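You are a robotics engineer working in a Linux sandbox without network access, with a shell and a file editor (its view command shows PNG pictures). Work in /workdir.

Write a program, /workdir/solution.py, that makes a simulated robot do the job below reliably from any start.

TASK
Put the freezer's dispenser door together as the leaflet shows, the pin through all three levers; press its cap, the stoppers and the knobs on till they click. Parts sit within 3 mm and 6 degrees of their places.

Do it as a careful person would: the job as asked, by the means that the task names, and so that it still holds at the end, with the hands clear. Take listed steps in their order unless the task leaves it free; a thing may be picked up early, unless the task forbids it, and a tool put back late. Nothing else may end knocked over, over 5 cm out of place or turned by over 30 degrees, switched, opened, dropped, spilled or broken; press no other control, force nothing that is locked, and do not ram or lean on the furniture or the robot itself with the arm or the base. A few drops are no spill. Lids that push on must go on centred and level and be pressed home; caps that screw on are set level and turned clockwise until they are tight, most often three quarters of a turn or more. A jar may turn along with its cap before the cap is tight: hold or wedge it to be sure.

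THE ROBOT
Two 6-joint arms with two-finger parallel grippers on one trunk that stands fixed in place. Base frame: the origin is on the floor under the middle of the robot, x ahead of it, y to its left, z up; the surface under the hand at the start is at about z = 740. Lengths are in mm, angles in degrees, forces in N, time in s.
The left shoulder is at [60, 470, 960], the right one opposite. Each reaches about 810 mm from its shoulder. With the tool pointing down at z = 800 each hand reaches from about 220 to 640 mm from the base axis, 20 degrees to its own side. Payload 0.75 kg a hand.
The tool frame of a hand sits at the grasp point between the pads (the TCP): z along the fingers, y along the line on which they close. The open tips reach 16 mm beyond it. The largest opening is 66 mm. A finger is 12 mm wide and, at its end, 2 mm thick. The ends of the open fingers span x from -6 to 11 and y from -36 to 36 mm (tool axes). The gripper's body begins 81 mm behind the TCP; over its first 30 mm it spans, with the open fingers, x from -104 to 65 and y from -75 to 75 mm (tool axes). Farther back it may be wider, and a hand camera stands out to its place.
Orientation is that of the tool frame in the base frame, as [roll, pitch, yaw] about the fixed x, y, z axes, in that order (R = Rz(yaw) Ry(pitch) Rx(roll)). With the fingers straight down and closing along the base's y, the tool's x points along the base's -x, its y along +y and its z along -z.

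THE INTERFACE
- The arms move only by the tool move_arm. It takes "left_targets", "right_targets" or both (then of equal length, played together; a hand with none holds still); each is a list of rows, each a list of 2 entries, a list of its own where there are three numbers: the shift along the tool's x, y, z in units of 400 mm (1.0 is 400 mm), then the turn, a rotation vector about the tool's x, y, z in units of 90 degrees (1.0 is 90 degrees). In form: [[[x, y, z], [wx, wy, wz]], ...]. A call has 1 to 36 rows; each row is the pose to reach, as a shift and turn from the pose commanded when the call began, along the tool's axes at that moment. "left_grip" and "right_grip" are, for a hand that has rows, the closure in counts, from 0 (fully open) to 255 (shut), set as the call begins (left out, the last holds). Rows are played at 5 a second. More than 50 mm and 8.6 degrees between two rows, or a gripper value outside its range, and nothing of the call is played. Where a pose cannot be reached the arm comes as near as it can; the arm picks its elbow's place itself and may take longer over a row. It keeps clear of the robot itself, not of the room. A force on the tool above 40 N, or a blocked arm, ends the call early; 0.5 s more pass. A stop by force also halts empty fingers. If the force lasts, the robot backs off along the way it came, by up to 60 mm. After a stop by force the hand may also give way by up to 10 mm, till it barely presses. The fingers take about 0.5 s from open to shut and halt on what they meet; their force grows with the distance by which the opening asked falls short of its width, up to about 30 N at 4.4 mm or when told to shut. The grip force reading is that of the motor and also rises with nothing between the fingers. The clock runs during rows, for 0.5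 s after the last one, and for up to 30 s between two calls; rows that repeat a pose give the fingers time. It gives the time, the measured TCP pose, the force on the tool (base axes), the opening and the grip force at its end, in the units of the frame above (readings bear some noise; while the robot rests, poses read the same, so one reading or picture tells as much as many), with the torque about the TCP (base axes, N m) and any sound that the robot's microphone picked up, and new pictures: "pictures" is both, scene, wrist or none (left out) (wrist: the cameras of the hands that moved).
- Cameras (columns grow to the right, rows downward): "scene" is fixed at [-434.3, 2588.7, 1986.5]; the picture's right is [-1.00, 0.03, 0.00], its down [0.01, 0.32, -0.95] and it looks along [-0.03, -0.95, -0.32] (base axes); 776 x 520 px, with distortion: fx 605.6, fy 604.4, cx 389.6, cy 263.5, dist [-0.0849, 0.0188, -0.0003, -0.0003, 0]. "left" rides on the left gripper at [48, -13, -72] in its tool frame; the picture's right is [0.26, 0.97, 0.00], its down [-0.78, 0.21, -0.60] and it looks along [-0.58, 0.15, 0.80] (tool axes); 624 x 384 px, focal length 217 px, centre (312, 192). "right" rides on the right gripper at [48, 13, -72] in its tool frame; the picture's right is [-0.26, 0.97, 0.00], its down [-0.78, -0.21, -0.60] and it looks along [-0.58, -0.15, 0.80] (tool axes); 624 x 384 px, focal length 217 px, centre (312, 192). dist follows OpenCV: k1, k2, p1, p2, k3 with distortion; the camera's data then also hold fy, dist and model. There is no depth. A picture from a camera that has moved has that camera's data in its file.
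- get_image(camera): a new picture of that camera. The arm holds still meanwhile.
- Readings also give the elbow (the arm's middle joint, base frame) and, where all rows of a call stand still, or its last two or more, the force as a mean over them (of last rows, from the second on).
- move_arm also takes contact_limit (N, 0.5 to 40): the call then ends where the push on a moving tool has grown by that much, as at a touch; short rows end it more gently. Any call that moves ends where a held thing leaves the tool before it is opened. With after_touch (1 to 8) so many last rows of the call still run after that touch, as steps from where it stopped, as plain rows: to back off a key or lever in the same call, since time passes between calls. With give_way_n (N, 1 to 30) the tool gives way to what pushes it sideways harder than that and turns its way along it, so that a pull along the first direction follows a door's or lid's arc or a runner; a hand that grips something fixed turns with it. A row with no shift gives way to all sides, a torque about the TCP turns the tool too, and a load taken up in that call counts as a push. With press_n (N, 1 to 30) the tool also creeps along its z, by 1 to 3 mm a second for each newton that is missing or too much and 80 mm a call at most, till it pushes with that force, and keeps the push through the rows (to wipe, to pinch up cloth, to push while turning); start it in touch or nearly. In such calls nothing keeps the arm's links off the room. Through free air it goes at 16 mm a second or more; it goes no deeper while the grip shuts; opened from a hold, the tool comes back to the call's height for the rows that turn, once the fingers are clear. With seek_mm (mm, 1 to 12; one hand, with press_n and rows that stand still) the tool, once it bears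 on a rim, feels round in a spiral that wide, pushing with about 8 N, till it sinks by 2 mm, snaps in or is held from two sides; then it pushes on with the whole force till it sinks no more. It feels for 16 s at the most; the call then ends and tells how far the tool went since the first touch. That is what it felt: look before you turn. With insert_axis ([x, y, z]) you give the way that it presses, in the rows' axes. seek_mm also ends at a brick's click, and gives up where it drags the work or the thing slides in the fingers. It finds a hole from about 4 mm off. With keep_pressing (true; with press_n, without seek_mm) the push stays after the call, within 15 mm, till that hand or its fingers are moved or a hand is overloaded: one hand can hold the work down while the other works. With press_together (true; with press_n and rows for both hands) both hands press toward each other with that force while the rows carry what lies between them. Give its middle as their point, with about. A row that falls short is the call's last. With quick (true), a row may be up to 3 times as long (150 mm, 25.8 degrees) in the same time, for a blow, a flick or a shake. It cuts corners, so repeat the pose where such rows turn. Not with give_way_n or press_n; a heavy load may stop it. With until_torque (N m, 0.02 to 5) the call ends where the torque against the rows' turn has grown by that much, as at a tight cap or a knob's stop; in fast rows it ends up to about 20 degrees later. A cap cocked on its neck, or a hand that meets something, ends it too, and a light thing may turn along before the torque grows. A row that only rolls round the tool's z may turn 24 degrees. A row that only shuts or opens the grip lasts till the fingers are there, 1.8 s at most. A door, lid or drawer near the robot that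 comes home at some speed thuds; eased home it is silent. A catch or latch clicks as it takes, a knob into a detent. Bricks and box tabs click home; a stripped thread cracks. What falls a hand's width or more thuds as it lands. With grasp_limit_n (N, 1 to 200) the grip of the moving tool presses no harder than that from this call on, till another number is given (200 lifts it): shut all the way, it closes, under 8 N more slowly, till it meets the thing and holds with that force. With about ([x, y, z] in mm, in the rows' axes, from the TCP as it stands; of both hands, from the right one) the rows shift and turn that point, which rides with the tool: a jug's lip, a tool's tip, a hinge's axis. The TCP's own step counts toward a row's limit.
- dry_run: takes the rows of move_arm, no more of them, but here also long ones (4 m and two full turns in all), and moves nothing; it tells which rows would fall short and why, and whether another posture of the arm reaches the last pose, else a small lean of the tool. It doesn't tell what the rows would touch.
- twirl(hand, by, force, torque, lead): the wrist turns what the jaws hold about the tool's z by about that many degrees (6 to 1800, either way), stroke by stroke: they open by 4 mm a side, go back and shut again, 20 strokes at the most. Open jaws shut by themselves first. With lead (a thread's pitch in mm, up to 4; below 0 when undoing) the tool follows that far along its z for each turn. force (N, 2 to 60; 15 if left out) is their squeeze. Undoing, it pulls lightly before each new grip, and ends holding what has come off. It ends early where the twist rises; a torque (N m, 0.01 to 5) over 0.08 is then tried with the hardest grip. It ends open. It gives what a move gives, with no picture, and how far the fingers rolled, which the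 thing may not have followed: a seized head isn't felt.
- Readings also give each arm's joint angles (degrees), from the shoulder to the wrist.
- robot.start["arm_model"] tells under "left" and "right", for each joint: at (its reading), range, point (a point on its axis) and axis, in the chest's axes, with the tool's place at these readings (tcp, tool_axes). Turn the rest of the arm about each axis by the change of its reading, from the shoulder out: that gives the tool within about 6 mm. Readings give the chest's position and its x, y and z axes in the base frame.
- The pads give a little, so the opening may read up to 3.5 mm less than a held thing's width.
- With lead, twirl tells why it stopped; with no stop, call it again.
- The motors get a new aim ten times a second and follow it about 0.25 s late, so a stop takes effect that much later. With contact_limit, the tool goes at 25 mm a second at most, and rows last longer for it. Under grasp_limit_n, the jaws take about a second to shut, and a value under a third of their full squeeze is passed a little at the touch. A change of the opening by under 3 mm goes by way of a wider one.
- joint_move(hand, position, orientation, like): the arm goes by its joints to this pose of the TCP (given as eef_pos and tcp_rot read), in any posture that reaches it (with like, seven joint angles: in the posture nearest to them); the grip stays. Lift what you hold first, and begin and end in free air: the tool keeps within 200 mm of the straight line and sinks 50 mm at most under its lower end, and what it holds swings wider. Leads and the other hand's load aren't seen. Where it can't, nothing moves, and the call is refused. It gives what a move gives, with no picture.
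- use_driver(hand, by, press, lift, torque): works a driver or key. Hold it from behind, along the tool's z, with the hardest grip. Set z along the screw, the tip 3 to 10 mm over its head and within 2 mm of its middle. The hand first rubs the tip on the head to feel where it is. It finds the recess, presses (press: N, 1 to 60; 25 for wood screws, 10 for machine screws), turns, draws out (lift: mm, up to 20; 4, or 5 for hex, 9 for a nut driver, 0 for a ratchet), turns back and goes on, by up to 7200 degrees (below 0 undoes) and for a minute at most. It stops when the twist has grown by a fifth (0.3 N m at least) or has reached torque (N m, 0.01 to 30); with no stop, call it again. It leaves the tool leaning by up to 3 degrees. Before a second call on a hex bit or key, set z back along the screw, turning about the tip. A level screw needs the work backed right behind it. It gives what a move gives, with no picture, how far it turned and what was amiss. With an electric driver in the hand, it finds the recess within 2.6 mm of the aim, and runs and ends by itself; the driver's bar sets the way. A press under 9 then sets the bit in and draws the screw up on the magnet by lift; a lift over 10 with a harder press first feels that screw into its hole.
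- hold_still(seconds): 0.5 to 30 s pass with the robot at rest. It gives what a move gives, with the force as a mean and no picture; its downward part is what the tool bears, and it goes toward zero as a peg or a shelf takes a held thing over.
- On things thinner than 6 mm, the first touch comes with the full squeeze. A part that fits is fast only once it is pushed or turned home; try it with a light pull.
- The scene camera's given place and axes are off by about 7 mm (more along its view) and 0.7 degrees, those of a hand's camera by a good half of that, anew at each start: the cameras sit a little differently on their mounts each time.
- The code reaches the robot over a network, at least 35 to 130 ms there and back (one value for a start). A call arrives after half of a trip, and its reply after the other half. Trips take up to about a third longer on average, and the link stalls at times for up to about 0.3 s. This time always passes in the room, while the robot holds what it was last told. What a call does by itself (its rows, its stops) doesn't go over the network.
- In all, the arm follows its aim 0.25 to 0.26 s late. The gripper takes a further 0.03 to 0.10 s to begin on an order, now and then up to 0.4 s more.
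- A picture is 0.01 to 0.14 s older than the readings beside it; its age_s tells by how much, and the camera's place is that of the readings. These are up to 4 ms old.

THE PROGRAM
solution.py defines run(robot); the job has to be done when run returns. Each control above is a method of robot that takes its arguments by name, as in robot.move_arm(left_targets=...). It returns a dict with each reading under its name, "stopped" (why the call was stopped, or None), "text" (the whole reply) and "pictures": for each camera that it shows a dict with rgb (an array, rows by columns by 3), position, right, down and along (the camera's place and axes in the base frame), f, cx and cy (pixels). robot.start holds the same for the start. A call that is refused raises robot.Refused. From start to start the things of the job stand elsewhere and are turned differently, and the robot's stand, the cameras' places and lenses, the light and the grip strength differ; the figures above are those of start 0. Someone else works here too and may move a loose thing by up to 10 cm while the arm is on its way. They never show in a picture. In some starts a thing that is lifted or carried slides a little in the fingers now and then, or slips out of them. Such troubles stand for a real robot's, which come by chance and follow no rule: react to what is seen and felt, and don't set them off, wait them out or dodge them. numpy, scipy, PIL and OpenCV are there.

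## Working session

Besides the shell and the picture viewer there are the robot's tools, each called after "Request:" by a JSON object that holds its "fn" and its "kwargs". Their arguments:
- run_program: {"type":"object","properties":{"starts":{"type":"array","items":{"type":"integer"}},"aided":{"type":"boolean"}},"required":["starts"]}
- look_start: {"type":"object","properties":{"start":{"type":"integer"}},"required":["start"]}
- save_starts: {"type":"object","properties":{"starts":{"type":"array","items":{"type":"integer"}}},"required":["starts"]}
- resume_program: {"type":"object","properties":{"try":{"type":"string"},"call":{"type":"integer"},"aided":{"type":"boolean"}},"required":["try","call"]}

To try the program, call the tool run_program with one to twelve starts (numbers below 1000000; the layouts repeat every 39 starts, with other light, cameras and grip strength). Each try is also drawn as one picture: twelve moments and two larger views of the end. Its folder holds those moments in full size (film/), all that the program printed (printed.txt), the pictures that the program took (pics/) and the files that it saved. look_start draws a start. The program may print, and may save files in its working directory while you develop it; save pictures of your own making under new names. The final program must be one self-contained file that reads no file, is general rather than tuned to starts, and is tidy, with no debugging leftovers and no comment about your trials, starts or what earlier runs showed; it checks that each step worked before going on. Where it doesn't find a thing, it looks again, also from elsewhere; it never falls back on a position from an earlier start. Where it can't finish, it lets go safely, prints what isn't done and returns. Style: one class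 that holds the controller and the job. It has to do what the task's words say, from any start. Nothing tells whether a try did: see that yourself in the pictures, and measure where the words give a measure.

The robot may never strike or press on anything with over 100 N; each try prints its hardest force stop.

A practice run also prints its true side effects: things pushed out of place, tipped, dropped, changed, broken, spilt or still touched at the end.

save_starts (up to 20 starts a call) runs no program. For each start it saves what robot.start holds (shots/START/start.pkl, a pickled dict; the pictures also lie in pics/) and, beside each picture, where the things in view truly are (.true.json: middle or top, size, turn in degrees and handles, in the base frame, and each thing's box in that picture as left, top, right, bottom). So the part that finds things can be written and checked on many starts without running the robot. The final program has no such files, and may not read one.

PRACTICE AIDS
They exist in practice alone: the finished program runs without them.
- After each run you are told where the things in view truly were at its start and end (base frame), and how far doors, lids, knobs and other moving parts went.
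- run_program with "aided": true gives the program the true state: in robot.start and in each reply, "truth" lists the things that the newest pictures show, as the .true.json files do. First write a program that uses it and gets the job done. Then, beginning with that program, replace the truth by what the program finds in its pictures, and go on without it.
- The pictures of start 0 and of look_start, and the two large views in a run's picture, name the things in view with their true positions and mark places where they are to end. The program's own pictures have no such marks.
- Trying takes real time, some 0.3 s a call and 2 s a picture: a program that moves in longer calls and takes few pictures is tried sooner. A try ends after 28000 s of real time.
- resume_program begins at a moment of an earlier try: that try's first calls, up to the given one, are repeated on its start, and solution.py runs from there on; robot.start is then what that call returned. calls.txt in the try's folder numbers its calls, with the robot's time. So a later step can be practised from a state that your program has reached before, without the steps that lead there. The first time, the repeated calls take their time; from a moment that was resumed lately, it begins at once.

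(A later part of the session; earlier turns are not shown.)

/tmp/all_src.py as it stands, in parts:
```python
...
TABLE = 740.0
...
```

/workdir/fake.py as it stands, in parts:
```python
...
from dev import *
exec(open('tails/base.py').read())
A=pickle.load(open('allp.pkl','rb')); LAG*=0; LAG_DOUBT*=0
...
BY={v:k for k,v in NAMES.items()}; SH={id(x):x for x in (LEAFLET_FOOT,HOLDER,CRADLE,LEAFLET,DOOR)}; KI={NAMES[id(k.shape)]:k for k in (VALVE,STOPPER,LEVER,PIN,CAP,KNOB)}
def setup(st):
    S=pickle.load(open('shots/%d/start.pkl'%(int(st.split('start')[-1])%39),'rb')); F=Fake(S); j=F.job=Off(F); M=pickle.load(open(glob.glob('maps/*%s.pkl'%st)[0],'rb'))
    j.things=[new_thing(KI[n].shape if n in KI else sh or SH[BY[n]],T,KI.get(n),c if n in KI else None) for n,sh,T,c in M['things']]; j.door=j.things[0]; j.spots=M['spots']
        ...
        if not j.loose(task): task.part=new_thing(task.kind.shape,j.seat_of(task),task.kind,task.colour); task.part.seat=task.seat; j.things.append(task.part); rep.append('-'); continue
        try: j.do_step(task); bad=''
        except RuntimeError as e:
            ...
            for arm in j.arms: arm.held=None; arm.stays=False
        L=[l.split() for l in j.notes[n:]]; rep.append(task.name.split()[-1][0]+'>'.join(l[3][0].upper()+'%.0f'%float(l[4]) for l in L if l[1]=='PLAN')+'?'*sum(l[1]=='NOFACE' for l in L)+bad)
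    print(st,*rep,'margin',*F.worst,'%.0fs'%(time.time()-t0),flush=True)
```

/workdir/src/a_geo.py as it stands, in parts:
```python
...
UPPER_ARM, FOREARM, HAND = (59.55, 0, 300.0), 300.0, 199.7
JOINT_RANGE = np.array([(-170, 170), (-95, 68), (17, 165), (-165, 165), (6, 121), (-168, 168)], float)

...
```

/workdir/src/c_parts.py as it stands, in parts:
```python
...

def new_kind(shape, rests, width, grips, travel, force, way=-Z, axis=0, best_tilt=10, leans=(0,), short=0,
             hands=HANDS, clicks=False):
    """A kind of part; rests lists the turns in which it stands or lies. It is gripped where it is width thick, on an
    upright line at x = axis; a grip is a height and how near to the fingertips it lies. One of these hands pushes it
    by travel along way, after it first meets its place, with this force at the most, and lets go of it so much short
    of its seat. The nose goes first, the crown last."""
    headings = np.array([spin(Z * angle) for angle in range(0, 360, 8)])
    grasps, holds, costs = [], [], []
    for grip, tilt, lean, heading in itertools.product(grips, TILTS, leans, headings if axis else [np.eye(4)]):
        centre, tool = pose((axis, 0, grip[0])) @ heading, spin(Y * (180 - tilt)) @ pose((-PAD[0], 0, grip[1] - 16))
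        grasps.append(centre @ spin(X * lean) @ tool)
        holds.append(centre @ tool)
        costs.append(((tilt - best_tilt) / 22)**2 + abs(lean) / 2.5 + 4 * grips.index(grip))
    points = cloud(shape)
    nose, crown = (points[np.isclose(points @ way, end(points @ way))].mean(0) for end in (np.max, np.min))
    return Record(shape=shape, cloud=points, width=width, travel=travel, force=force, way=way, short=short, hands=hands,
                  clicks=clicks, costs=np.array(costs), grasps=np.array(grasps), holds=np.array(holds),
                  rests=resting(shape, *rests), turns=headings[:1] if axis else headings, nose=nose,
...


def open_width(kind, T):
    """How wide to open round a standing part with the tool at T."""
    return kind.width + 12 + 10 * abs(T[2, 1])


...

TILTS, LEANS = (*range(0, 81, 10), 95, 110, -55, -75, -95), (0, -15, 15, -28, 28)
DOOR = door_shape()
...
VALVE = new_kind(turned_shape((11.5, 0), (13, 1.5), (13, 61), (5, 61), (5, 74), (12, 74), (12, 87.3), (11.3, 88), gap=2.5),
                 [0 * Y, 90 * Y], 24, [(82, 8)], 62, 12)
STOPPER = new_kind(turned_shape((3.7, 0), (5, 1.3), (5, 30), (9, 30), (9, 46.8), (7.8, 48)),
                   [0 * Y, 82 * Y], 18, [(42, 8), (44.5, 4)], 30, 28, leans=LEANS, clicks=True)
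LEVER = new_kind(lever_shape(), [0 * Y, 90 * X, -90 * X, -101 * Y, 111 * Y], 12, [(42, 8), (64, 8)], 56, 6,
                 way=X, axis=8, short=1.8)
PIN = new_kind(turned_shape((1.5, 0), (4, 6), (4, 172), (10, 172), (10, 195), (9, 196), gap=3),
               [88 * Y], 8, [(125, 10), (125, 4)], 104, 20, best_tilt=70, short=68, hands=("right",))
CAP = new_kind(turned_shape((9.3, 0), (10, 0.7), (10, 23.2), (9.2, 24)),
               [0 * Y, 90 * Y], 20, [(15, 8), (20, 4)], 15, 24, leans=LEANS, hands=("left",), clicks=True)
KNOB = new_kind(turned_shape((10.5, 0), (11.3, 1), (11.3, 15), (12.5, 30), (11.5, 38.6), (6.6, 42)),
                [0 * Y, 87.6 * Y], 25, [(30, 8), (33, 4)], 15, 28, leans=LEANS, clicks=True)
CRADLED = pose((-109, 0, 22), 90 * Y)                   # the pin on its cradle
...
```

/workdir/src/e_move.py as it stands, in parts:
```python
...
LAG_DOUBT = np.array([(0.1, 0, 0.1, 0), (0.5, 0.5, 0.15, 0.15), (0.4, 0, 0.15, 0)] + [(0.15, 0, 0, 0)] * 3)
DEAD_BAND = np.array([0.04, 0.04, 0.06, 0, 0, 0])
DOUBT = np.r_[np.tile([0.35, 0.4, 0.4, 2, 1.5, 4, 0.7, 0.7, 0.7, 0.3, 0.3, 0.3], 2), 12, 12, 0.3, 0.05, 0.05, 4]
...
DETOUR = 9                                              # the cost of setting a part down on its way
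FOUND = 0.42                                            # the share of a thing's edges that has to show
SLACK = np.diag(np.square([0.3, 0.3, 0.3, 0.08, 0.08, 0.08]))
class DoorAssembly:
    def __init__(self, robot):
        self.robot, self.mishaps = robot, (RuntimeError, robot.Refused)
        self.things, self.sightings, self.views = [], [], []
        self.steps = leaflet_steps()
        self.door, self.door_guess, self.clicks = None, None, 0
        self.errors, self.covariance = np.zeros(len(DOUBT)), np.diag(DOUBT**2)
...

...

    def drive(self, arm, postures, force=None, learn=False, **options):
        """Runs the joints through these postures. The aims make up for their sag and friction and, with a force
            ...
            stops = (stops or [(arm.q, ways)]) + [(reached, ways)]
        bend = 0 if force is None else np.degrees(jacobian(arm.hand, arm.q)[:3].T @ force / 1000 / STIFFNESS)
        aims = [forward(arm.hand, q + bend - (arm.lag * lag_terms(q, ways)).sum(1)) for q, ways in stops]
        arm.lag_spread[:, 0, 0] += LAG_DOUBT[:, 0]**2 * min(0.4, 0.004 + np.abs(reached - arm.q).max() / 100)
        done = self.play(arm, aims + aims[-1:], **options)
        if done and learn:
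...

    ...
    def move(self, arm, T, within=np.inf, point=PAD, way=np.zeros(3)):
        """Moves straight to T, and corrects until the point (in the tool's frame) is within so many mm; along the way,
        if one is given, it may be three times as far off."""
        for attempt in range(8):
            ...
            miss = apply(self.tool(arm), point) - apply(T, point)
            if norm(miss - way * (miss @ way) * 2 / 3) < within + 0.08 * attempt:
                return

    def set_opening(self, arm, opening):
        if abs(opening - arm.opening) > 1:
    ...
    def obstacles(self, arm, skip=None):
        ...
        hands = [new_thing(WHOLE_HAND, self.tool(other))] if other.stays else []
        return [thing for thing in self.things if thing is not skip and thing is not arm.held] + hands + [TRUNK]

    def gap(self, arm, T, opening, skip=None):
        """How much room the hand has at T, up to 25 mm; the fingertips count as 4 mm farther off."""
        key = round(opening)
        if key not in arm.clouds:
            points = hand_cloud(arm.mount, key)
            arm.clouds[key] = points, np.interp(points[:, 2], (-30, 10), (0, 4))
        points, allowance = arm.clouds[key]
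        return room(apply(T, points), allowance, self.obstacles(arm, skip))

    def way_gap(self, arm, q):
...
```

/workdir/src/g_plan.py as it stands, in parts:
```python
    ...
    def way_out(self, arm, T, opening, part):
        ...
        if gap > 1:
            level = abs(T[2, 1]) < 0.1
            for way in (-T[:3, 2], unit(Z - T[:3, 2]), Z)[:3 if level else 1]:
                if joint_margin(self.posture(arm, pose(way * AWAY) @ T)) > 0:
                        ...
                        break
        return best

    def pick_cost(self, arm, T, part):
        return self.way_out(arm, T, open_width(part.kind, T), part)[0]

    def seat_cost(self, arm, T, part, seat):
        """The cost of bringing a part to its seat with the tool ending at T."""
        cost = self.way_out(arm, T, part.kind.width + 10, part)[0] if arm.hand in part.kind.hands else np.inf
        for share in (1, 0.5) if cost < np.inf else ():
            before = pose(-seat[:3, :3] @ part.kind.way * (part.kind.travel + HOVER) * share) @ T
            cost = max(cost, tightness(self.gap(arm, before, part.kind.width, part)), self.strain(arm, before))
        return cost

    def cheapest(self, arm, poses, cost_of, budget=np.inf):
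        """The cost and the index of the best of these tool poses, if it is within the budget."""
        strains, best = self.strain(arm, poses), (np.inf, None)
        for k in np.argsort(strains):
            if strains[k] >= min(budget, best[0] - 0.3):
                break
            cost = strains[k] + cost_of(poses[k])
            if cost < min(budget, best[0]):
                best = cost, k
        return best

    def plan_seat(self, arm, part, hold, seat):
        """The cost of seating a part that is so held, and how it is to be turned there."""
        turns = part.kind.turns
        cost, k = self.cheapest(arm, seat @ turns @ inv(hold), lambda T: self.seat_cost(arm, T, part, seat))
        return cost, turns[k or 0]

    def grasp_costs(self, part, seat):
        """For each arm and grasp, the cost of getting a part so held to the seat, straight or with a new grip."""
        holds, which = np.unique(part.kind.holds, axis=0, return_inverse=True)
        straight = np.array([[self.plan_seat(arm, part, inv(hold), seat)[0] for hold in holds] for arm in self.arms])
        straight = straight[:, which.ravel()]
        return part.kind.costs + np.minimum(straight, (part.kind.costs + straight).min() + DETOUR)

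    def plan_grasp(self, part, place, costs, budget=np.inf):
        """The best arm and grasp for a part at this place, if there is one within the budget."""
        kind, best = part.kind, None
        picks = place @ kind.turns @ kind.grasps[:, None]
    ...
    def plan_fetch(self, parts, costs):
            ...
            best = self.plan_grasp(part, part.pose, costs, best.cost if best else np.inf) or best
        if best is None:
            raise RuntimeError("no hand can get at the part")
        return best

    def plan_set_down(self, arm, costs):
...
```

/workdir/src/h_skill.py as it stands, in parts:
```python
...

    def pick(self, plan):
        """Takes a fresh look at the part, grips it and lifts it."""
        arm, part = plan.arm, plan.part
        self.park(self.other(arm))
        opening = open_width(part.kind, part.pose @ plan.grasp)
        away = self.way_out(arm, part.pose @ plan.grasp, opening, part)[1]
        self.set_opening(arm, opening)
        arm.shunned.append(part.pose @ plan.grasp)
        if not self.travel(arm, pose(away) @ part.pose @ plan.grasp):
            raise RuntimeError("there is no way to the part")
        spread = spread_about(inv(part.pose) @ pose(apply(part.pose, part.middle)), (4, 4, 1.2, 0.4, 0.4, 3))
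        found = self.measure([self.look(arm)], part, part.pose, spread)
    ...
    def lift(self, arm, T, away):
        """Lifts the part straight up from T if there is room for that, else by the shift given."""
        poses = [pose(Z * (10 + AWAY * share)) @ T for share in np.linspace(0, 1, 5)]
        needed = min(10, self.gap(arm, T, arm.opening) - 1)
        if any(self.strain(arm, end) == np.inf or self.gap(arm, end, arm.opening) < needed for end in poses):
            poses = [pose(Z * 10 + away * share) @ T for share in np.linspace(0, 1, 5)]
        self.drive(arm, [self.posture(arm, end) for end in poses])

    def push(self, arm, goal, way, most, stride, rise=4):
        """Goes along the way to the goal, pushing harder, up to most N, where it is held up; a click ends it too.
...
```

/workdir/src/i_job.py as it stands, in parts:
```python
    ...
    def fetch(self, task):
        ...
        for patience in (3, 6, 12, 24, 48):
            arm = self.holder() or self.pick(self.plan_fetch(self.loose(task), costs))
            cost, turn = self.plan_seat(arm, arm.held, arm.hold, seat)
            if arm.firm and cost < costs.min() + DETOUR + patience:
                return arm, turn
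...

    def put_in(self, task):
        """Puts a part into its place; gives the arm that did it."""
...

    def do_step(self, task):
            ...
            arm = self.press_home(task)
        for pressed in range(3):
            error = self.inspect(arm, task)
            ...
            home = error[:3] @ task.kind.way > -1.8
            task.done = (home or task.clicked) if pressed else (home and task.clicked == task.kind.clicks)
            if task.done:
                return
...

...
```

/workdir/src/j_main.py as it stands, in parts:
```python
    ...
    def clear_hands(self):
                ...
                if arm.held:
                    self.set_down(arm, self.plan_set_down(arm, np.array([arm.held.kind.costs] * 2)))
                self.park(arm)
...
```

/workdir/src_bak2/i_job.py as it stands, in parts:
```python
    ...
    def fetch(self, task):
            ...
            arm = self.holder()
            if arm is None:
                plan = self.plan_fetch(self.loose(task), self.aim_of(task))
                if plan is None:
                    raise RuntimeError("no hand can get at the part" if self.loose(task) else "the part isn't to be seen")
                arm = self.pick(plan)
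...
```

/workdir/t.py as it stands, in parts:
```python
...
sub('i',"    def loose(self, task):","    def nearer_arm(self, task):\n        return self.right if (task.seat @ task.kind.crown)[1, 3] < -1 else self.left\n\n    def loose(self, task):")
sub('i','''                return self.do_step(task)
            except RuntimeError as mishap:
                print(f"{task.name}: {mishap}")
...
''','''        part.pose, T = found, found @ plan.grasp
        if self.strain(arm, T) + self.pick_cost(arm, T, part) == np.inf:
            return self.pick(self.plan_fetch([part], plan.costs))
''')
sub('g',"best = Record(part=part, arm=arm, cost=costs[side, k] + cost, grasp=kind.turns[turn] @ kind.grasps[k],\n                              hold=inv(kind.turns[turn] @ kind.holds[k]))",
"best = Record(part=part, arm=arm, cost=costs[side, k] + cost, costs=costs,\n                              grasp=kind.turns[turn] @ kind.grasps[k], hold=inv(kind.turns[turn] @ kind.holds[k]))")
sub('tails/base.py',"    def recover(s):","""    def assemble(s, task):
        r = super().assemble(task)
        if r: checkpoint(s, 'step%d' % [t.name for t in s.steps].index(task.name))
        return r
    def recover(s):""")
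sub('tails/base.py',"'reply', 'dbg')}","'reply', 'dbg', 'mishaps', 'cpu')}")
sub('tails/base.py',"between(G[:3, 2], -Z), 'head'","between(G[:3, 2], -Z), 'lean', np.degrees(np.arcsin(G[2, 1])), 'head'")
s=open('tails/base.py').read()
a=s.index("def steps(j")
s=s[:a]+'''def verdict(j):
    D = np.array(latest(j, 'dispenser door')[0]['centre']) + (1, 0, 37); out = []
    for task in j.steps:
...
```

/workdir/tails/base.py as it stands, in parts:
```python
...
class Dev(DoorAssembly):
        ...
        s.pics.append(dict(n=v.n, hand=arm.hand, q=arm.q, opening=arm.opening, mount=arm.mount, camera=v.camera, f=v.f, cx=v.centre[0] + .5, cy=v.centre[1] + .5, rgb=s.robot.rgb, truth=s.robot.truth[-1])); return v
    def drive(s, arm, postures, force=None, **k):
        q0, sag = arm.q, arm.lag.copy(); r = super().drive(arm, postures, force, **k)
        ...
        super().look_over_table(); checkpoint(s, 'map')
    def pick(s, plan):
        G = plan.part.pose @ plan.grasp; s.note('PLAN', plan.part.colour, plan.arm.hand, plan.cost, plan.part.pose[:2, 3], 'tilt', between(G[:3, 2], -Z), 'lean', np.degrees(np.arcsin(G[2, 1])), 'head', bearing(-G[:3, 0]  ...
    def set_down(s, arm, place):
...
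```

```bash
cd /workdir
cat > hs2.py <<'E'
from fake import *
cases=[('start5','lever',(124,-24)),('start15','knob',(94,-63)),('start19','knob',(131,45)),('start26','stopper',(82,72)),('start26','knob',(131,1)),('start28','stopper',(118,-60))]
RIM={'lever':(4,89),'knob':(11.5,38.6),'stopper':(9,46.8)}
rng=np.random.default_rng(0)
for st,nm,xy in cases[int(sys.argv[1])::2]:
    F,j=setup(st); k=KI[nm]; part=min((t for t in j.things if t.kind is k),key=lambda t:norm((t.pose-j.door.pose)[:2,3]-xy))
    base=apply(part.pose,(8*(nm=='lever'),0,0)); r,h=RIM[nm]; print(st,nm,base.round())
    def mk(hd,t,L):
        s=np.sign(L) # high finger side
        # pivot about the rim point on the high finger's side
        return pose(base+Z*(h-1.5))@spin(Z*hd)@pose(Y*s*r)@spin(X*L)@pose(-Y*s*(r+ (2*r*(1/np.cos(np.radians(L))-1)+4*abs(np.tan(np.radians(L))))/2))@spin(Y*(180-t))@pose((-3.4,0,-12))
    for nocam in (0,1):
      for Lmax in (0,20,35,50):
        out=[]
        for arm in j.arms:
            def val(p):
                T=mk(*p); q=inverse(arm.hand,T); m=min(70.3-q[1],q[2]-13,q[4]-7,172-abs(q[3]),172-abs(q[5]))
                if m<0: return -50+m
                op=round(2*r/np.cos(np.radians(p[2]))+4*abs(np.tan(np.radians(p[2])))+7)
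                if nocam and (op not in arm.clouds or len(arm.clouds[op])==2 and arm.clouds[op][0][:,0].max()>40):
                    P=hand_cloud(arm.mount,op); P=P[P[:,0]<36]; arm.clouds[op]=P,np.interp(P[:,2],(-30,10),(0,4))
                return j.gap(arm,T,op,part)
            arm.clouds={}
            C=np.c_[rng.uniform(-180,180,2500),rng.uniform(-70,80,2500),rng.uniform(-Lmax,Lmax,2500)]
            V=np.array([val(p) for p in C])
            for it in range(7):
                top=C[np.argsort(-V)[:12]]; N=(top[:,None]+rng.normal(size=(12,14,3))*8*.68**it).reshape(-1,3); N[:,2]=N[:,2].clip(-Lmax,Lmax)
                C=np.r_[C,N]; V=np.r_[V,[val(p) for p in N]]
            i=V.argmax(); out.append((V[i],arm.hand,C[i]))
        v,hand,p=max(out,key=lambda o:o[0]); arm=j.arms[HANDS.index(hand)]; T=mk(*p)
        op=round(2*r/np.cos(np.radians(p[2]))+4*abs(np.tan(np.radians(p[2])))+7); P=hand_cloud(arm.mount,op); P=P[P[:,0]<(36 if nocam else 99)]; W=apply(T,P); c=clearance(DOOR,apply(inv(j.door.pose),W))
        print('  nocam',nocam,'L',Lmax,'gap %.1f'%v,hand,p.round(),'op',op,'q',inverse(hand,T).round(),'hand',P[c.argmin()].round(),'door',apply(inv(j.door.pose),W[c.argmin()]).round(),'other %.1f'%min(o[0] for o in out),flush=True)
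E
export OMP_NUM_THREADS=1; time (timeout 550 python hs2.py 0 > /tmp/h0.txt 2>&1 & timeout 550 python hs2.py 1 > /tmp/h1.txt 2>&1; wait); cat /tmp/h0.txt /tmp/h1.txt
```

```text
start5 lever [645.  21. 740.]
  nocam 0 L 0 gap 12.7 left [-68.  54.   0.] op 15 q [-29.  70.  30. -48.  44.  64.] hand [ 64. -29. -81.] door [ 57.  59. -13.] other 9.6
  nocam 0 L 20 gap 16.6 left [-72.  44.  13.] op 16 q [-32.  70.  25. -28.  46.  58.] hand [ 64. -29. -81.] door [59. 60. -2.] other 9.7
  nocam 0 L 35 gap 16.4 left [-72.  45.  13.] op 16 q [-32.  70.  25. -28.  46.  58.] hand [ 21. -75. -79.] door [19. 15. 15.] other 9.8
  nocam 0 L 50 gap 23.7 left [  2.  24. -35.] op 20 q [-34.  70.  24. -15.  46. -37.] hand [ 58.  -9. -67.] door [ 40. -12.  23.] other 10.1
  nocam 1 L 0 gap 25.0 left [-55.  44.   0.] op 15 q [-33.  70.  26. -21.  45.  32.] hand [ 28. -36. -47.] door [60. -6.  7.] other 13.8
  nocam 1 L 20 gap 25.0 left [-28.  42. -18.] op 17 q [-35.  65.  35. -14.  36.  -5.] hand [ 28. -38. -47.] door [ 60. -29.  17.] other 21.9
  nocam 1 L 35 gap 25.0 left [-22.  40. -13.] op 16 q [-37.  67.  30.   1.  41. -21.] hand [ 28. -37. -47.] door [ 60. -39.  17.] other 22.8
  nocam 1 L 50 gap 25.0 left [-35.  45. -19.] op 17 q [-33.  65.  38. -26.  34.   9.] hand [ 28. -38. -47.] door [ 59. -22.  15.] other 22.8
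start19 knob [656. -53. 740.]
  nocam 0 L 0 gap -2.8 right [30. 40.  0.] op 30 q [36. 70. 32. -7. 39. 10.] hand [ 62.  21. -77.] door [ 32.  12. -38.] other -56.4
  nocam 0 L 20 gap 2.3 right [27. 38. 20.] op 33 q [31. 70. 34. 22. 37. -2.] hand [ 61.   2. -81.] door [ 44. -12. -38.] other -56.4
  nocam 0 L 35 gap 3.1 right [20. 36. 30.] op 36 q [30. 70. 36. 32. 35. -1.] hand [ 62.  21. -77.] door [ 38.   9. -33.] other -56.4
  nocam 0 L 50 gap 3.4 right [18. 35. 34.] op 37 q [29. 70. 38. 36. 34. -1.] hand [ 62.  21. -77.] door [ 39.   9. -33.] other -56.4
  nocam 1 L 0 gap -2.3 right [27. 41.  0.] op 30 q [ 37.  69.  34. -10.  36.  16.] hand [ 21.  75. -79.] door [ 33.  78. -11.] other -56.4
  nocam 1 L 20 gap 13.0 right [22. 37. 20.] op 33 q [32. 70. 33. 16. 37.  8.] hand [  33.   24. -108.] door [45.  5.  9.] other -56.4
  nocam 1 L 35 gap 14.6 right [21. 36. 26.] op 34 q [31. 70. 35. 25. 36.  3.] hand [  33.  -24. -120.] door [ 58. -49.  -5.] other -56.4
  nocam 1 L 50 gap 14.6 right [22. 36. 26.] op 34 q [31. 70. 35. 25. 36.  2.] hand [  33.   24. -108.] door [48. -3.  7.] other -56.4
start26 knob [647. -44. 740.]
  nocam 0 L 0 gap -2.6 right [46. 40.  0.] op 30 q [ 34.  70.  32.  12.  40. -18.] hand [ 21.  62. -89.] door [ 32. -11.  -3.] other -56.4
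  nocam 0 L 20 gap 1.7 right [47. 48. 20.] op 33 q [ 28.  70.  39.  49.  36. -41.] hand [ 62.  26. -74.] door [ 46. -61. -52.] other -56.4
  nocam 0 L 35 gap 1.6 right [46. 49. 20.] op 33 q [ 28.  70.  39.  50.  36. -41.] hand [ 62.  26. -74.] door [ 46. -61. -52.] other -56.4
  nocam 0 L 50 gap 1.5 right [47. 49. 20.] op 33 q [ 28.  70.  39.  50.  36. -42.] hand [ 21.  75. -79.] door [ 37. -20.  -4.] other -56.4
  nocam 1 L 0 gap -2.0 right [28. 39.  0.] op 30 q [38. 70. 32. -9. 40. 14.] hand [ 21.  75. -89.] door [28. 30. -2.] other -56.4
  nocam 1 L 20 gap 10.4 right [20. 37. 13.] op 31 q [36. 70. 32.  0. 39. 20.] hand [  32.   20. -101.] door [ 45. -27.   4.] other -56.4
  nocam 1 L 35 gap 10.3 right [21. 37. 13.] op 31 q [36. 70. 32.  1. 39. 18.] hand [  32.   20. -101.] door [ 45. -28.   4.] other -56.4
  nocam 1 L 50 gap 10.2 right [21. 37. 12.] op 31 q [36. 70. 32.  1. 39. 18.] hand [  33.   24. -108.] door [ 39. -28.  10.] other -56.4
start15 knob [611. -11. 740.]
  nocam 0 L 0 gap -0.8 right [-107.  -54.    0.] op 30 q [30. 69. 43. 59. 39. 99.] hand [-33. -44. -53.] door [  30. -121.  -60.] other -12.4
  nocam 0 L 20 gap -0.4 right [77. 55. -5.] op 30 q [ 30.  70.  42.  60.  40. -87.] hand [-26.  44. -68.] door [ 35. -99.  -3.] other -10.2
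  nocam 0 L 35 gap -0.4 right [-106.  -49.    3.] op 30 q [ 31.  69.  40.  49.  41. 106.] hand [ 10. -50. -79.] door [  25. -111.   -8.] other -10.2
  nocam 0 L 50 gap -0.4 right [-106.  -50.    3.] op 30 q [ 31.  69.  40.  50.  41. 105.] hand [ 10. -50. -79.] door [  25. -112.   -8.] other -10.2
  nocam 1 L 0 gap -0.8 right [-107.  -54.    0.] op 30 q [30. 69. 43. 59. 39. 99.] hand [-33. -44. -53.] door [  30. -121.  -60.] other -10.4
  nocam 1 L 20 gap -0.4 right [-106.  -50.    3.] op 30 q [ 31.  69.  40.  50.  41. 105.] hand [ 21. -41. -45.] door [ 44. -82. -21.] other -4.3
  nocam 1 L 35 gap 0.2 right [10. 23. 35.] op 38 q [34. 70. 34. 29. 41. 16.] hand [ 32.  10. -89.] door [  35. -114.   -5.] other -4.0
  nocam 1 L 50 gap 5.3 right [-17.   3.  48.] op 46 q [32. 70. 40. 47. 38. 21.] hand [ 32.   0. -89.] door [  39. -125.  -17.] other -4.3
start26 stopper [598.  27. 740.]
  nocam 0 L 0 gap 5.2 left [-84.  58.   0.] op 25 q [-27.  70.  40. -65.  52.  92.] hand [ 21. -38. -45.] door [ 39. 125. -46.] other -10.8
  nocam 0 L 20 gap 5.3 left [-85.  55.   1.] op 25 q [-28.  70.  39. -60.  52.  89.] hand [ 21. -38. -45.] door [ 39. 125. -44.] other -11.1
  nocam 0 L 35 gap 5.2 left [-85.  55.   1.] op 25 q [-28.  70.  39. -60.  52.  89.] hand [ 21. -38. -45.] door [ 39. 125. -44.] other -11.1
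  nocam 0 L 50 gap 8.2 left [-15.  19. -50.] op 40 q [-28.  70.  40. -57.  48.  10.] hand [ 54. -22. -75.] door [ 20. 128. -14.] other -11.2
  nocam 1 L 0 gap 5.2 left [-84.  58.   0.] op 25 q [-27.  70.  40. -65.  52.  92.] hand [ 21. -38. -45.] door [ 39. 125. -46.] other -10.6
  nocam 1 L 20 gap 5.2 left [-85.  56.   1.] op 25 q [-28.  70.  39. -61.  52.  90.] hand [ 21. -38. -45.] door [ 39. 125. -44.] other -7.2
  nocam 1 L 35 gap 5.1 left [-84.  58.  -0.] op 25 q [-27.  70.  40. -65.  52.  92.] hand [ 21. -38. -45.] door [ 39. 125. -46.] other -5.2
  nocam 1 L 50 gap 12.8 left [ 17.  -6. -50.] op 40 q [-29.  70.  39. -53.  49. -14.] hand [ 32. -20. -78.] door [ 48. 123.   2.] other -5.5
start28 stopper [641. -13. 740.]
  nocam 0 L 0 gap -3.0 right [63. 69.  0.] op 25 q [  30.   70.   48.   96.   31. -111.] hand [-13.  75. -79.] door [ 16. -97. -13.] other -16.5
  nocam 0 L 20 gap -1.2 right [47. 49. 12.] op 26 q [ 33.  70.  37.  37.  31. -33.] hand [ 63.  28. -77.] door [  28. -120.  -45.] other -5.5
  nocam 0 L 35 gap 1.1 right [-148.  -45.  -34.] op 31 q [ 32.  70.  40.  53.  31. 156.] hand [-48. -23. -94.] door [  27. -123.  -22.] other -5.3
  nocam 0 L 50 gap 7.2 right [-64. -27.  50.] op 40 q [32. 70. 42. 56. 28. 41.] hand [ 21. -50. -79.] door [  39. -128.  -54.] other -5.3
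  nocam 1 L 0 gap -3.1 right [63. 69.  0.] op 25 q [  30.   70.   48.   97.   31. -111.] hand [-13.  75. -79.] door [ 16. -97. -13.] other -16.4
  nocam 1 L 20 gap 4.2 right [38. 46. 20.] op 28 q [ 33.  70.  36.  35.  31. -19.] hand [  33.   24. -108.] door [  34. -125.    2.] other -5.1
  nocam 1 L 35 gap 6.0 right [22. 39. 35.] op 32 q [33. 70. 37. 39. 30. -3.] hand [  32.   20. -101.] door [  41. -117.    0.] other -4.9
  nocam 1 L 50 gap 8.1 right [ 1. 26. 49.] op 39 q [32. 70. 40. 50. 28.  6.] hand [  33.   12. -108.] door [  41. -127.   -1.] other -5.1
real	1m42.427s
user	2m25.751s
sys	0m0.301s
```

```bash
cd /workdir && cp -r src src_bak3 && cat ed.py && cat > /tmp/e1.py <<'E'
from ed import sub
sub('a', "JOINT_RANGE = np.array([(-170, 170), (-95, 68),", "LOWEST_AIM = 69.85                                      # of the shoulder, which sags a little farther\nJOINT_RANGE = np.array([(-170, 170), (-95, 71),")
sub('c', '''def new_kind(shape, rests, width, grips, travel, force, way=-Z, axis=0, best_tilt=10, leans=(0,), short=0,
             hands=HANDS, clicks=False):
    """A kind of part; rests lists the turns in which it stands or lies. It is gripped where it is width thick, on an
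    upright line at x = axis; a grip is a height and how near to the fingertips it lies. One of these hands pushes it
    by travel along way, after it first meets its place, with this force at the most, and lets go of it so much short
    of its seat. The nose goes first, the crown last."""
    headings = np.array([spin(Z * angle) for angle in range(0, 360, 8)])
    grasps, holds, costs = [], [], []
    for grip, tilt, lean, heading in itertools.product(grips, TILTS, leans, headings if axis else [np.eye(4)]):
        centre, tool = pose((axis, 0, grip[0])) @ heading, spin(Y * (180 - tilt)) @ pose((-PAD[0], 0, grip[1] - 16))
        grasps.append(centre @ spin(X * lean) @ tool)
        holds.append(centre @ tool)
        costs.append(((tilt - best_tilt) / 22)**2 + abs(lean) / 2.5 + 4 * grips.index(grip))
''', '''def gripping(tilt, depth):
    """The tool's pose for gripping an upright line at the origin, so far from the fingertips."""
    return spin(Y * (180 - tilt)) @ pose((-PAD[0], 0, depth - 16))


def new_kind(shape, rests, width, grips, rim, travel, force, way=-Z, axis=0, best_tilt=10, short=0, hands=HANDS,
             clicks=False):
    """A kind of part; rests lists the turns in which it stands or lies. It is gripped where it is width thick, on an
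    upright line at x = axis, at a pinch as high as the rim; a grip is a height and a depth. One of these hands pushes
    it by travel along way, after it first meets its place, with this force at the most, and lets go of it so much
    short of its seat. The nose goes first, the crown last."""
    headings = np.array([spin(Z * angle) for angle in range(0, 360, 8)])
    grasps, costs = [], []
    for grip, tilt, heading in itertools.product(grips, TILTS, headings if axis else [np.eye(4)]):
        grasps.append(pose((axis, 0, grip[0])) @ heading @ gripping(tilt, grip[1]))
        costs.append(((tilt - best_tilt) / 22)**2 + 4 * grips.index(grip))
''')
sub('c', "clicks=clicks, costs=np.array(costs), grasps=np.array(grasps), holds=np.array(holds),", "clicks=clicks, costs=np.array(costs), grasps=np.array(grasps), rim=pose((axis, 0, rim)),")
sub('c', '''def open_width(kind, T):
    """How wide to open round a standing part with the tool at T."""
    return kind.width + 12 + 10 * abs(T[2, 1])
''', '''def pinch(kind, heading, tilt, lean):
    """A grasp at the part's rim with the line between the fingers leaning so: the tool's pose for it, the pose once
    the part has lined up with the shut fingers, and the opening that it needs."""
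    centre, side = kind.rim @ spin(Z * heading), Y * np.sign(lean) / 2
    span = (kind.width + 4 * np.sin(np.radians(abs(lean)))) / np.cos(np.radians(lean))
    leaned = pose(side * kind.width) @ spin(X * lean) @ pose(-side * span)
    return centre @ leaned @ gripping(tilt, 4), centre @ gripping(tilt, 4), span + 7
''')
sub('c', "TILTS, LEANS = (*range(0, 81, 10), 95, 110, -55, -75, -95), (0, -15, 15, -28, 28)", "TILTS = (*range(0, 81, 10), 95, 110, -55, -75, -95)\nSLANTS = [Z] + [apply(spin(Z * turn) @ spin(Y * tilt), Z) for tilt in (15, 30, 45, 60) for turn in range(0, 360, 24)]")
sub('c', "24, [(82, 8)], 62, 12)", "24, [(82, 8)], 84.5, 62, 12)")
sub('c', "[(42, 8), (44.5, 4)], 30, 28, leans=LEANS, clicks=True)", "[(42, 8), (44.5, 4)], 45, 30, 28, clicks=True)")
sub('c', "[(42, 8), (64, 8)], 56, 6,", "[(42, 8), (64, 8)], 72, 56, 6,")
sub('c', "[(125, 10), (125, 4)], 104, 20,", "[(125, 10), (125, 4)], 125, 104, 20,")
sub('c', '[(15, 8), (20, 4)], 15, 24, leans=LEANS, hands', '[(15, 8), (20, 4)], 21.5, 15, 24, hands')
sub('c', "[(30, 8), (33, 4)], 15, 28, leans=LEANS, clicks=True)", "[(30, 8), (33, 4)], 36, 15, 28, clicks=True)")

sub('e', "        self.things, self.sightings, self.views = [], [], []\n", "        self.things, self.foreseen, self.sightings, self.views = [], [], [], []\n")
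sub('e', "self.door, self.door_guess, self.clicks = None, None, 0", "self.door, self.door_guess, self.clicks, self.moves_left = None, None, 0, 12")
sub('e', '''        bend = 0 if force is None else np.degrees(jacobian(arm.hand, arm.q)[:3].T @ force / 1000 / STIFFNESS)
        aims = [forward(arm.hand, q + bend - (arm.lag * lag_terms(q, ways)).sum(1)) for q, ways in stops]
''', '''        slopes = jacobian(arm.hand, arm.q)[:3]
        bend = slopes.T @ force / 1000 / STIFFNESS
        bend = np.degrees(bend) * LONGEST_LEAD / max(LONGEST_LEAD, norm(slopes @ bend))
        aims = np.array([q + bend - (arm.lag * lag_terms(q, ways)).sum(1) for q, ways in stops])
        aims[:, 1] = aims[:, 1].clip(max=LOWEST_AIM)
        aims = [forward(arm.hand, q) for q in aims]
''')
sub('e', "def drive(self, arm, postures, force=None, learn=False, **options):", "def drive(self, arm, postures, force=np.zeros(3), learn=False):")
sub('e', "done = self.play(arm, aims + aims[-1:], **options)", "done = self.play(arm, aims + aims[-1:])")
sub('e', "DEAD_BAND = ", "LONGEST_LEAD = 60                                       # of the aim before the tool; with more the arm counts as blocked\nDEAD_BAND = ")
sub('e', '''        return [thing for thing in self.things if thing is not skip and thing is not arm.held] + hands + [TRUNK]

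    def gap(self, arm, T, opening, skip=None):
        """How much room the hand has at T, up to 25 mm; the fingertips count as 4 mm farther off."""
        key = round(opening)
        if key not in arm.clouds:
            points = hand_cloud(arm.mount, key)
            arm.clouds[key] = points, np.interp(points[:, 2], (-30, 10), (0, 4))
        points, allowance = arm.clouds[key]
        return room(apply(T, points), allowance, self.obstacles(arm, skip))
''', '''        things = [thing for thing in self.things if thing is not skip and thing is not arm.held]
        return things + self.foreseen + hands + [TRUNK]

    def hand_points(self, arm, opening):
        if round(opening) not in arm.clouds:
            arm.clouds[round(opening)] = hand_cloud(arm.mount, round(opening))
        return arm.clouds[round(opening)]

    def gap(self, arm, T, opening, skip=None):
        """How much room the hand has at T, up to 25 mm; the fingertips count as 4 mm farther off."""
        points = self.hand_points(arm, opening)
        return room(apply(T, points), (points[:, 2] / 10 + 3).clip(0, 4), self.obstacles(arm, skip))
''')
sub('e', '''        if one is given, it may be three times as far off."""''', '''        if one is given, it may be three times as far off. Gives how far off it is."""''')
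sub('e', '''            if norm(miss - way * (miss @ way) * 2 / 3) < within + 0.08 * attempt:
                return
''', '''            if norm(miss - way * (miss @ way) * 2 / 3) < within + 0.08 * attempt:
                break
        return norm(miss)
''')

sub('g', '''            level = abs(T[2, 1]) < 0.1
            for way in (-T[:3, 2], unit(Z - T[:3, 2]), Z)[:3 if level else 1]:''', '''            for way in (-T[:3, 2], unit(Z - T[:3, 2]), Z)[:3 if abs(T[2, 1]) < 0.1 else 1]:''')
sub('g', "return self.way_out(arm, T, open_width(part.kind, T), part)[0]", "return self.way_out(arm, T, part.kind.width + 12, part)[0]")
sub('g', '''        holds, which = np.unique(part.kind.holds, axis=0, return_inverse=True)
        straight = np.array([[self.plan_seat(arm, part, inv(hold), seat)[0] for hold in holds] for arm in self.arms])
        straight = straight[:, which.ravel()]
''', '''        holds = [inv(grasp) for grasp in part.kind.grasps]
        straight = np.array([[self.plan_seat(arm, part, hold, seat)[0] for hold in holds] for arm in self.arms])
''')
sub('g', '''                best = Record(part=part, arm=arm, cost=costs[side, k] + cost, costs=costs,
                              grasp=kind.turns[turn] @ kind.grasps[k], hold=inv(kind.turns[turn] @ kind.holds[k]))
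''', '''                grasp, opening = kind.turns[turn] @ kind.grasps[k], kind.width + 12
                best = Record(part=part, arm=arm, cost=costs[side, k] + cost, grasp=grasp, hold=inv(grasp), least=1,
                              opening=opening, away=self.way_out(arm, place @ grasp, opening, part)[1])
''')
sub('g', '''        if best is None:
            raise RuntimeError("no hand can get at the part")
        return best
''', '''        return best

    def plan_pinch(self, arm, part):
        """The pinch at a part's rim that leaves the hand the most room, by a random search that narrows down; the
        hand may brush what it passes."""
        def merits(choices):
            pinches = [pinch(part.kind, *choice) for choice in choices]
            strains = self.strain(arm, part.pose @ np.array([grasp for grasp, _, _ in pinches]))
            gaps = [self.gap(arm, part.pose @ grasp, opening, part) if strain < np.inf else 0
                    for (grasp, _, opening), strain in zip(pinches, strains)]
            return np.minimum(gaps, 12) - 0.3 * strains - np.abs(choices[:, 2]) / 12

        dice, most = np.random.default_rng(0), np.array([360, 110, 35])
        choices = dice.uniform(-most, most, (12000, 3))
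        scores = merits(choices)
        for spread in (9, 6, 4, 3, 2, 1, 0.5):
            more = dice.normal(choices[np.argsort(-scores)[:16]].repeat(20, 0), spread).clip(-most, most)
            choices, scores = np.vstack([choices, more]), np.r_[scores, merits(more)]
        grasp, shut, opening = pinch(part.kind, *choices[scores.argmax()])
        gap = self.gap(arm, part.pose @ grasp, opening, part)
        if scores.max() == -np.inf or gap < -4:
            return None
        way = max(SLANTS, key=lambda way: self.passage(arm, part.pose @ grasp, way, opening, part))
        return Record(part=part, arm=arm, cost=20 - scores.max(), grasp=grasp, hold=inv(shut), least=gap - 1.5,
                      opening=opening, away=way * AWAY)

    def passage(self, arm, T, way, opening, part):
        """How well the room grows as the open hand leaves a part along the way, without touching it."""
        lengths = np.array([3, 7, 12, 20, 32, AWAY])
        poses = np.array([pose(way * length) @ T for length in lengths])
        if self.strain(arm, poses).max() == np.inf:
            return -np.inf
        gaps = np.array([self.gap(arm, end, opening, part) for end in poses])
        touch = min(room(apply(end, self.hand_points(arm, opening)), 0, [part]) for end in poses)
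        return (gaps - lengths / 10).min() + gaps.mean() / 4 + 3 * min(touch, 3)

    def plan_rescue(self, parts):
        """The best arm and grasp for getting any of these parts out of a tight place."""
        plans = [self.plan_grasp(part, part.pose, part.kind.costs + [[0], [0]], TIGHT) for part in parts]
        if not any(plans):
            plans = [self.plan_pinch(arm, part) for part in parts for arm in self.arms]
        return min(filter(None, plans), key=lambda plan: plan.cost, default=None)

    def foresee(self, part):
        """The parts that will come onto the door before this one is needed at the latest."""
        last = max(k for k, task in enumerate(self.steps) if task.kind is part.kind and task.colour == part.colour)
        return [new_thing(task.kind.shape, self.door.pose @ task.seat) for task in self.steps[:last] if not task.part]

    def cramped(self, part):
        """Whether a loose part is hard to get at, or will be harder to get at when it is needed."""
        costs = part.kind.costs + [[0], [0]]
        now = self.plan_grasp(part, part.pose, costs, TIGHT)
        self.foreseen = self.foresee(part)
        later = now and self.plan_grasp(part, part.pose, costs, now.cost + 1.5)
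        self.foreseen = []
        return not later
''')
sub('e', "FOUND = 0.42 ", "TIGHT = 17                                              # the cost from which a grasp counts as hard\nFOUND = 0.42 ")

sub('h', '''    def pick(self, plan):
        """Takes a fresh look at the part, grips it and lifts it."""
        arm, part = plan.arm, plan.part
        self.park(self.other(arm))
        opening = open_width(part.kind, part.pose @ plan.grasp)
        away = self.way_out(arm, part.pose @ plan.grasp, opening, part)[1]
        self.set_opening(arm, opening)
        arm.shunned.append(part.pose @ plan.grasp)
        if not self.travel(arm, pose(away) @ part.pose @ plan.grasp):
            raise RuntimeError("there is no way to the part")
''', '''    def hover(self, plan):
        """Brings the open hand before the part and takes a fresh look at it; False if the plan doesn't fit then."""
        arm, part = plan.arm, plan.part
        self.park(self.other(arm))
        self.set_opening(arm, plan.opening)
        arm.shunned.append(part.pose @ plan.grasp)
        if not self.travel(arm, pose(plan.away) @ part.pose @ plan.grasp):
            return False
        arm.shunned.pop()
''')
sub('h', '''        if self.strain(arm, T) + self.pick_cost(arm, T, part) == np.inf:
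            return self.pick(self.plan_fetch([part], plan.costs))
        self.move(arm, pose(away * 0.55) @ T, 2, way=unit(away))
        self.move(arm, T, 1.2)
        self.set_opening(arm, 0)
        if abs(arm.opening + 1.5 - part.kind.width) > 5:
            self.set_opening(arm, opening)
            self.move(arm, pose(away) @ T)
            raise RuntimeError("the fingers missed the part")
        arm.shunned.pop()
        arm.held, arm.hold = part, inv(self.tool(arm)) @ T @ plan.hold
        arm.gripped, arm.firm = apply(inv(plan.hold), PAD), False
        self.lift(arm, T, away)
        self.measure_hold(arm, [self.look(arm)], 2 + abs(T[2, 1]) * 20)
        return arm
''', '''        return joint_margin(self.posture(arm, T)) > 0.6 and self.gap(arm, T, plan.opening, part) > plan.least

    def pick(self, planner):
        """Grips and lifts a part as the planner says; gives the arm that holds it."""
        for _ in range(5):
            plan = planner()
            if plan is None or self.hover(plan):
                break
        else:
            plan = None
        if plan is None:
            raise RuntimeError("no hand can get at the part")
        arm, part, away, T = plan.arm, plan.part, plan.away, plan.part.pose @ plan.grasp
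        arm.shunned.append(T)
        self.move(arm, pose(away * 0.55) @ T, 1.5, way=unit(away))
        if self.move(arm, T, 1.2) < 4:
            self.set_opening(arm, 0)
        self.note('GRIP', arm.opening, offset(inv(T) @ self.tool(arm)), self.reply[arm.hand + '_ft_force'], arm.q)
        if not -5 < arm.opening + 1.5 - part.kind.width < 5:
            self.set_opening(arm, plan.opening)
            self.move(arm, pose(away) @ T)
            raise RuntimeError("the fingers missed the part")
        arm.shunned.pop()
        arm.held, arm.hold = part, inv(self.tool(arm)) @ T @ plan.hold
        arm.gripped, arm.firm = apply(inv(plan.hold), PAD), False
        self.lift(arm, T, away)
        self.measure_hold(arm, [self.look(arm)], 2 + abs(T[2, 1]) * 20)
        return arm
''')
sub('h', '''        poses = [pose(Z * (10 + AWAY * share)) @ T for share in np.linspace(0, 1, 5)]
        needed = min(10, self.gap(arm, T, arm.opening) - 1)
        if any(self.strain(arm, end) == np.inf or self.gap(arm, end, arm.opening) < needed for end in poses):
            poses = [pose(Z * 10 + away * share) @ T for share in np.linspace(0, 1, 5)]
        self.drive''', '''        needed = min(10, self.gap(arm, T, arm.opening) - 1)
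        for first, rest in ((Z * 10, Z * AWAY), (Z * 10, away), (away / 5, away)):
            poses = [pose(first + rest * share) @ T for share in np.linspace(0, 1, 5)]
            if all(self.strain(arm, end) < np.inf and self.gap(arm, end, arm.opening) > needed for end in poses):
                break
        self.drive''')

sub('i', "self.pick(self.plan_fetch(self.loose(task), costs))", "self.pick(lambda: self.plan_fetch(self.loose(task), costs))")
sub('i', '''    def put_in(self, task):''', '''    def make_room(self):
        """Moves the parts that are in tight places, or that the door's next parts would shut in, into the open."""
        while self.moves_left and not self.holder():
            parts = [part for part in self.things if part.kind and part.seat is None and self.cramped(part)]
            first = [self.plan_rescue(parts)]
            if not first[0]:
                return
            self.moves_left -= 1
            arm = self.pick(lambda: first.pop() if first else self.plan_rescue(parts))
            self.foreseen = self.foresee(arm.held)
            try:
                place = self.plan_set_down(arm, arm.held.kind.costs + [[0], [0]])
            finally:
                self.foreseen = []
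            self.set_down(arm, place)

    def put_in(self, task):''')
sub('i', '''                self.do_step(task)
''', '''                self.make_room()
                self.do_step(task)
''')
sub('i', '''            task.done = (home or task.clicked) if pressed else (home and task.clicked == task.kind.clicks)
''', '''            clicked = task.clicked == task.kind.clicks
            task.done = (home and clicked) or (pressed > 0 and task.clicked) or (pressed > 2 and home)
''')
sub('i', "for pressed in range(3):", "for pressed in range(4):")
sub('j', "np.array([arm.held.kind.costs] * 2)", "arm.held.kind.costs + [[0], [0]]")
sub('tails/base.py', '''    def pick(s, plan):''', '''    def hover(s, plan):''')
sub('tails/base.py', "bearing(-G[:3, 0] + G[:3, 2])); return super().pick(plan)", "bearing(-G[:3, 0] + G[:3, 2]), 'gap', s.gap(plan.arm, G, plan.opening, plan.part), plan.away); return super().hover(plan)")
sub('tails/base.py', "def drive(s, arm, postures, force=None, **k):", "def drive(s, arm, postures, force=np.zeros(3), **k):")
sub('fake.py', "try: j.do_step(task); bad=''", "try: j.make_room(); j.do_step(task); bad=''")
E
python /tmp/e1.py 2>&1 || PYTHONPATH=. python /tmp/e1.py; cat ft.py | head -40
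```

```text
def sub(f,a,b):
    f='/workdir/'+(f if '/' in f or f.endswith('.py') else __import__('glob').glob('/workdir/src/'+f+'_*.py')[0][9:]); s=open(f).read(); assert s.count(a)==1,(f,a[:60],s.count(a)); open(f,'w').write(s.replace(a,b))
# offline finder test on picture logs
from dev import *
exec(open('tails/base.py').read())
import os
class Off(DoorAssembly):
    def __init__(s,L):
        s.things,s.sightings,s.views=[],[],[]; s.steps=leaflet_steps(); s.door=None; s.errors,s.covariance=np.zeros(len(DOUBT)),np.diag(DOUBT**2); s.notes=[]
        s.left,s.right=s.arms=[Record(hand=h,mount=[p['mount'] for p in L['pics'] if p['hand']==h][0],slack=np.eye(4),offsets=slice(12*k,12*k+6),tweak=slice(12*k+6,12*k+12),held=None) for k,h in enumerate(HANDS)]
    def note(s,*a): s.notes.append(' '.join(str(round(float(x),2)) if isinstance(x,(float,np.floating)) else str(x) for x in a))
    def add(s,p):
        arm=s.arms[HANDS.index(p['hand'])]; v=s.view_of(arm,p,p['q'],p['opening']); arm.opening=p['opening']; s.views.append(v); return v
import dev
NAMES={id(LEAFLET_FOOT):'foot',id(HOLDER):'holder',id(CRADLE):'cradle',id(LEAFLET):'leaflet',id(DOOR):'door',id(VALVE.shape):'valve',id(STOPPER.shape):'stopper',id(LEVER.shape):'lever',id(PIN.shape):'pin',id(CAP.shape):'cap',id(KNOB.shape):'knob'}
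dev.NAMES=NAMES
def plan_view(j):
    bare,taken,top=j.dbg[:3]; im=np.dstack([bare*255]*3).astype(np.uint8); im[taken]=(0,0,160); im[~top]//=2
    if len(j.dbg)>3: im[j.dbg[3]]=(255,0,255)
    im=cv2.resize(im,None,fx=2,fy=2,interpolation=0); px=lambda P:((P[:,:2]-GRID[0,0,:2])/CELL*2+1)[:,::-1].round().astype(np.int32)
    for t in j.things: cv2.polylines(im,[cv2.convexHull(px(apply(t.pose,cloud(t.shape,50))))],True,(0,200,0),1)
    for p in px(j.spots): cv2.circle(im,tuple(p),1,(255,100,0),-1)
    return im[::-1,::-1].copy()
def compare(j,TH):
    out=[]; used=set()
    for t in TH:
        c=[f for f in j.things if f.shape is t.shape and (t.kind is KNOB or f.colour==t.colour or not t.kind)]
        f=min(c,key=lambda f:norm(apply(f.pose,f.middle)-apply(t.pose,t.middle)),default=None); nm=NAMES[id(t.shape)]
        if f is None: out.append('MISS '+nm); continue
        used.add(f.number); d=norm(apply(f.pose,f.middle)-apply(t.pose,t.middle)); ax=0 if t.kind is LEVER or not t.kind else 2; a=between(f.pose[:3,ax],t.pose[:3,ax]); a=min(a,180-a) if not t.kind else a
        out.append('%s%s%.0f'%('BAD ' if d>8 or a>10 else '',nm[:2],d)+('/%.0f'%a if a>2 else ''))
    out+=['EXTRA %s %s %s'%(NAMES.get(id(f.shape),'block'),f.pose[:2,3].round(),(f.half*2).round()) for f in j.things[1:] if f.number not in used and f.seat is None and f.shape is not LEAFLET_FOOT]
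    return ' '.join(out)
if __name__=='__main__':
  ims=[]
  for run in sys.argv[1:]:
    L=pickle.load(open(glob.glob('runs/*'+run)[0]+'/log.pkl','rb')); L['pics']=L['pics'][:24]; j=Off(L); t0=time.time()
    for p in L['pics'][:14]: j.add(p)
    cache='/tmp/ft_%s.pkl'%run; t1=t0
    if os.path.exists(cache):
        j.errors,j.door_guess,j.left.mount,j.right.mount=pickle.load(open(cache,'rb')); j.door=new_thing(DOOR,j.door_guess@step(j.errors[-6:])); j.things=[j.door]; j.views=[]
        for p in L['pics']: j.add(p)
```

```bash
cd /workdir && grep -c "plan_pinch" src/g_plan.py && cat > /tmp/e2.py <<'E'
from ed import sub
sub('h', '''        """Grips and lifts a part as the planner says; gives the arm that holds it."""
        for _ in range(5):
            plan = planner()
            if plan is None or self.hover(plan):
                break
        else:
            plan = None
        if plan is None:
            raise RuntimeError("no hand can get at the part")
        arm, part''', '''        """Picks up a part as the planner says; gives the arm that holds it, or None if there is no plan that fits."""
        for plan in itertools.islice(iter(planner, None), 5):
            if self.hover(plan):
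                return self.grip(plan)
        return None

    def grip(self, plan):
        """Grips the part before the hand, lifts it and looks how it lies in the fingers."""
        arm, part''')
sub('i', '''            first = [self.plan_rescue(parts)]
            if not first[0]:
                return
            self.moves_left -= 1
            arm = self.pick(lambda: first.pop() if first else self.plan_rescue(parts))
''', '''            self.moves_left -= bool(parts)
            arm = self.pick(lambda: self.plan_rescue(parts))
            if arm is None:
                return
''')
sub('i', '''            cost, turn = self.plan_seat(arm, arm.held, arm.hold, seat)
''', '''            if arm is None:
                raise RuntimeError("no hand can get at the part")
            cost, turn = self.plan_seat(arm, arm.held, arm.hold, seat)
''')
sub('fake.py', '''def setup(st):
''', '''def setup_true(n):
    S=pickle.load(open('shots/%d/start.pkl'%n,'rb')); F=Fake(S); j=F.job=Off(F); T=A[n]; j.robot.truth=[list(T.values()) if isinstance(T,dict) else T]
    true_fixtures(j); c=j.door.pose[:3,3]
    try: true_leaflet(j)
    except IndexError: j.things.append(new_thing(LEAFLET,pose((c[0]+200,c[1],TABLE),Y*27)))
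    true_parts(j); P=GRID[::6,::6].reshape(-1,3)-Z*CELL; j.spots=P[(P[:,0]>230)&(P[:,0]<c[0]+180)&(abs(P[:,1]-c[1])<480)]
    return F,j
def setup(st):
    if st[0]=='t': return setup_true(int(st[1:]))
''')
sub('fake.py', "'>'.join(l[3][0].upper()+'%.0f'%float(l[4]) for l in L if l[1]=='PLAN')", "'>'.join(l[2][0]*(l[2]!=task.colour)+l[3][0].upper()+'%.0f'%float(l[4])+'(%s)'%l[l.index('gap')+1]*(float(l[l.index('gap')+1])<6) for l in L if l[1]=='PLAN')")
E
python /tmp/e2.py; export OMP_NUM_THREADS=1; time (timeout 550 python fake.py start15 start19 start5 > /tmp/h0.txt 2>&1 & timeout 550 python fake.py start26 start28 t11 > /tmp/h1.txt 2>&1; wait); cat /tmp/h0.txt /tmp/h1.txt
```

```text
2
Traceback (most recent call last):
  File "/workdir/fake.py", line 2, in <module>
    from dev import *
  File "/workdir/dev.py", line 4, in <module>
    np.set_printoptions(suppress=True,linewidth=200,precision=2)
    ^^
NameError: name 'np' is not defined
start26 vcR11>rL17(4.98)!the fingers missed the[157. 329.] vrL18(3.99)>pR22(0.86)>R0 vR3 sL3 sR2 lL0 lL2 lL9>R0 pR4 cL3 kR2 kR0 kR0 margin 1.1 22 131s
start28 vrR24(-1.13)>L0 vL0 vL1 sR11>L2 sR8 lL0 lL0 lL10>R1 pR5 cL3 kL1 kR2 kR1 margin 1.2 14 74s
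t11 vR0 vL3 vR0 sR3 sR3 lL0 lR1 lL6 pR4 - kR0 kR0 kR0 margin 6.0 192 55s
real	4m20.327s
user	4m1.742s
sys	0m0.559s
```

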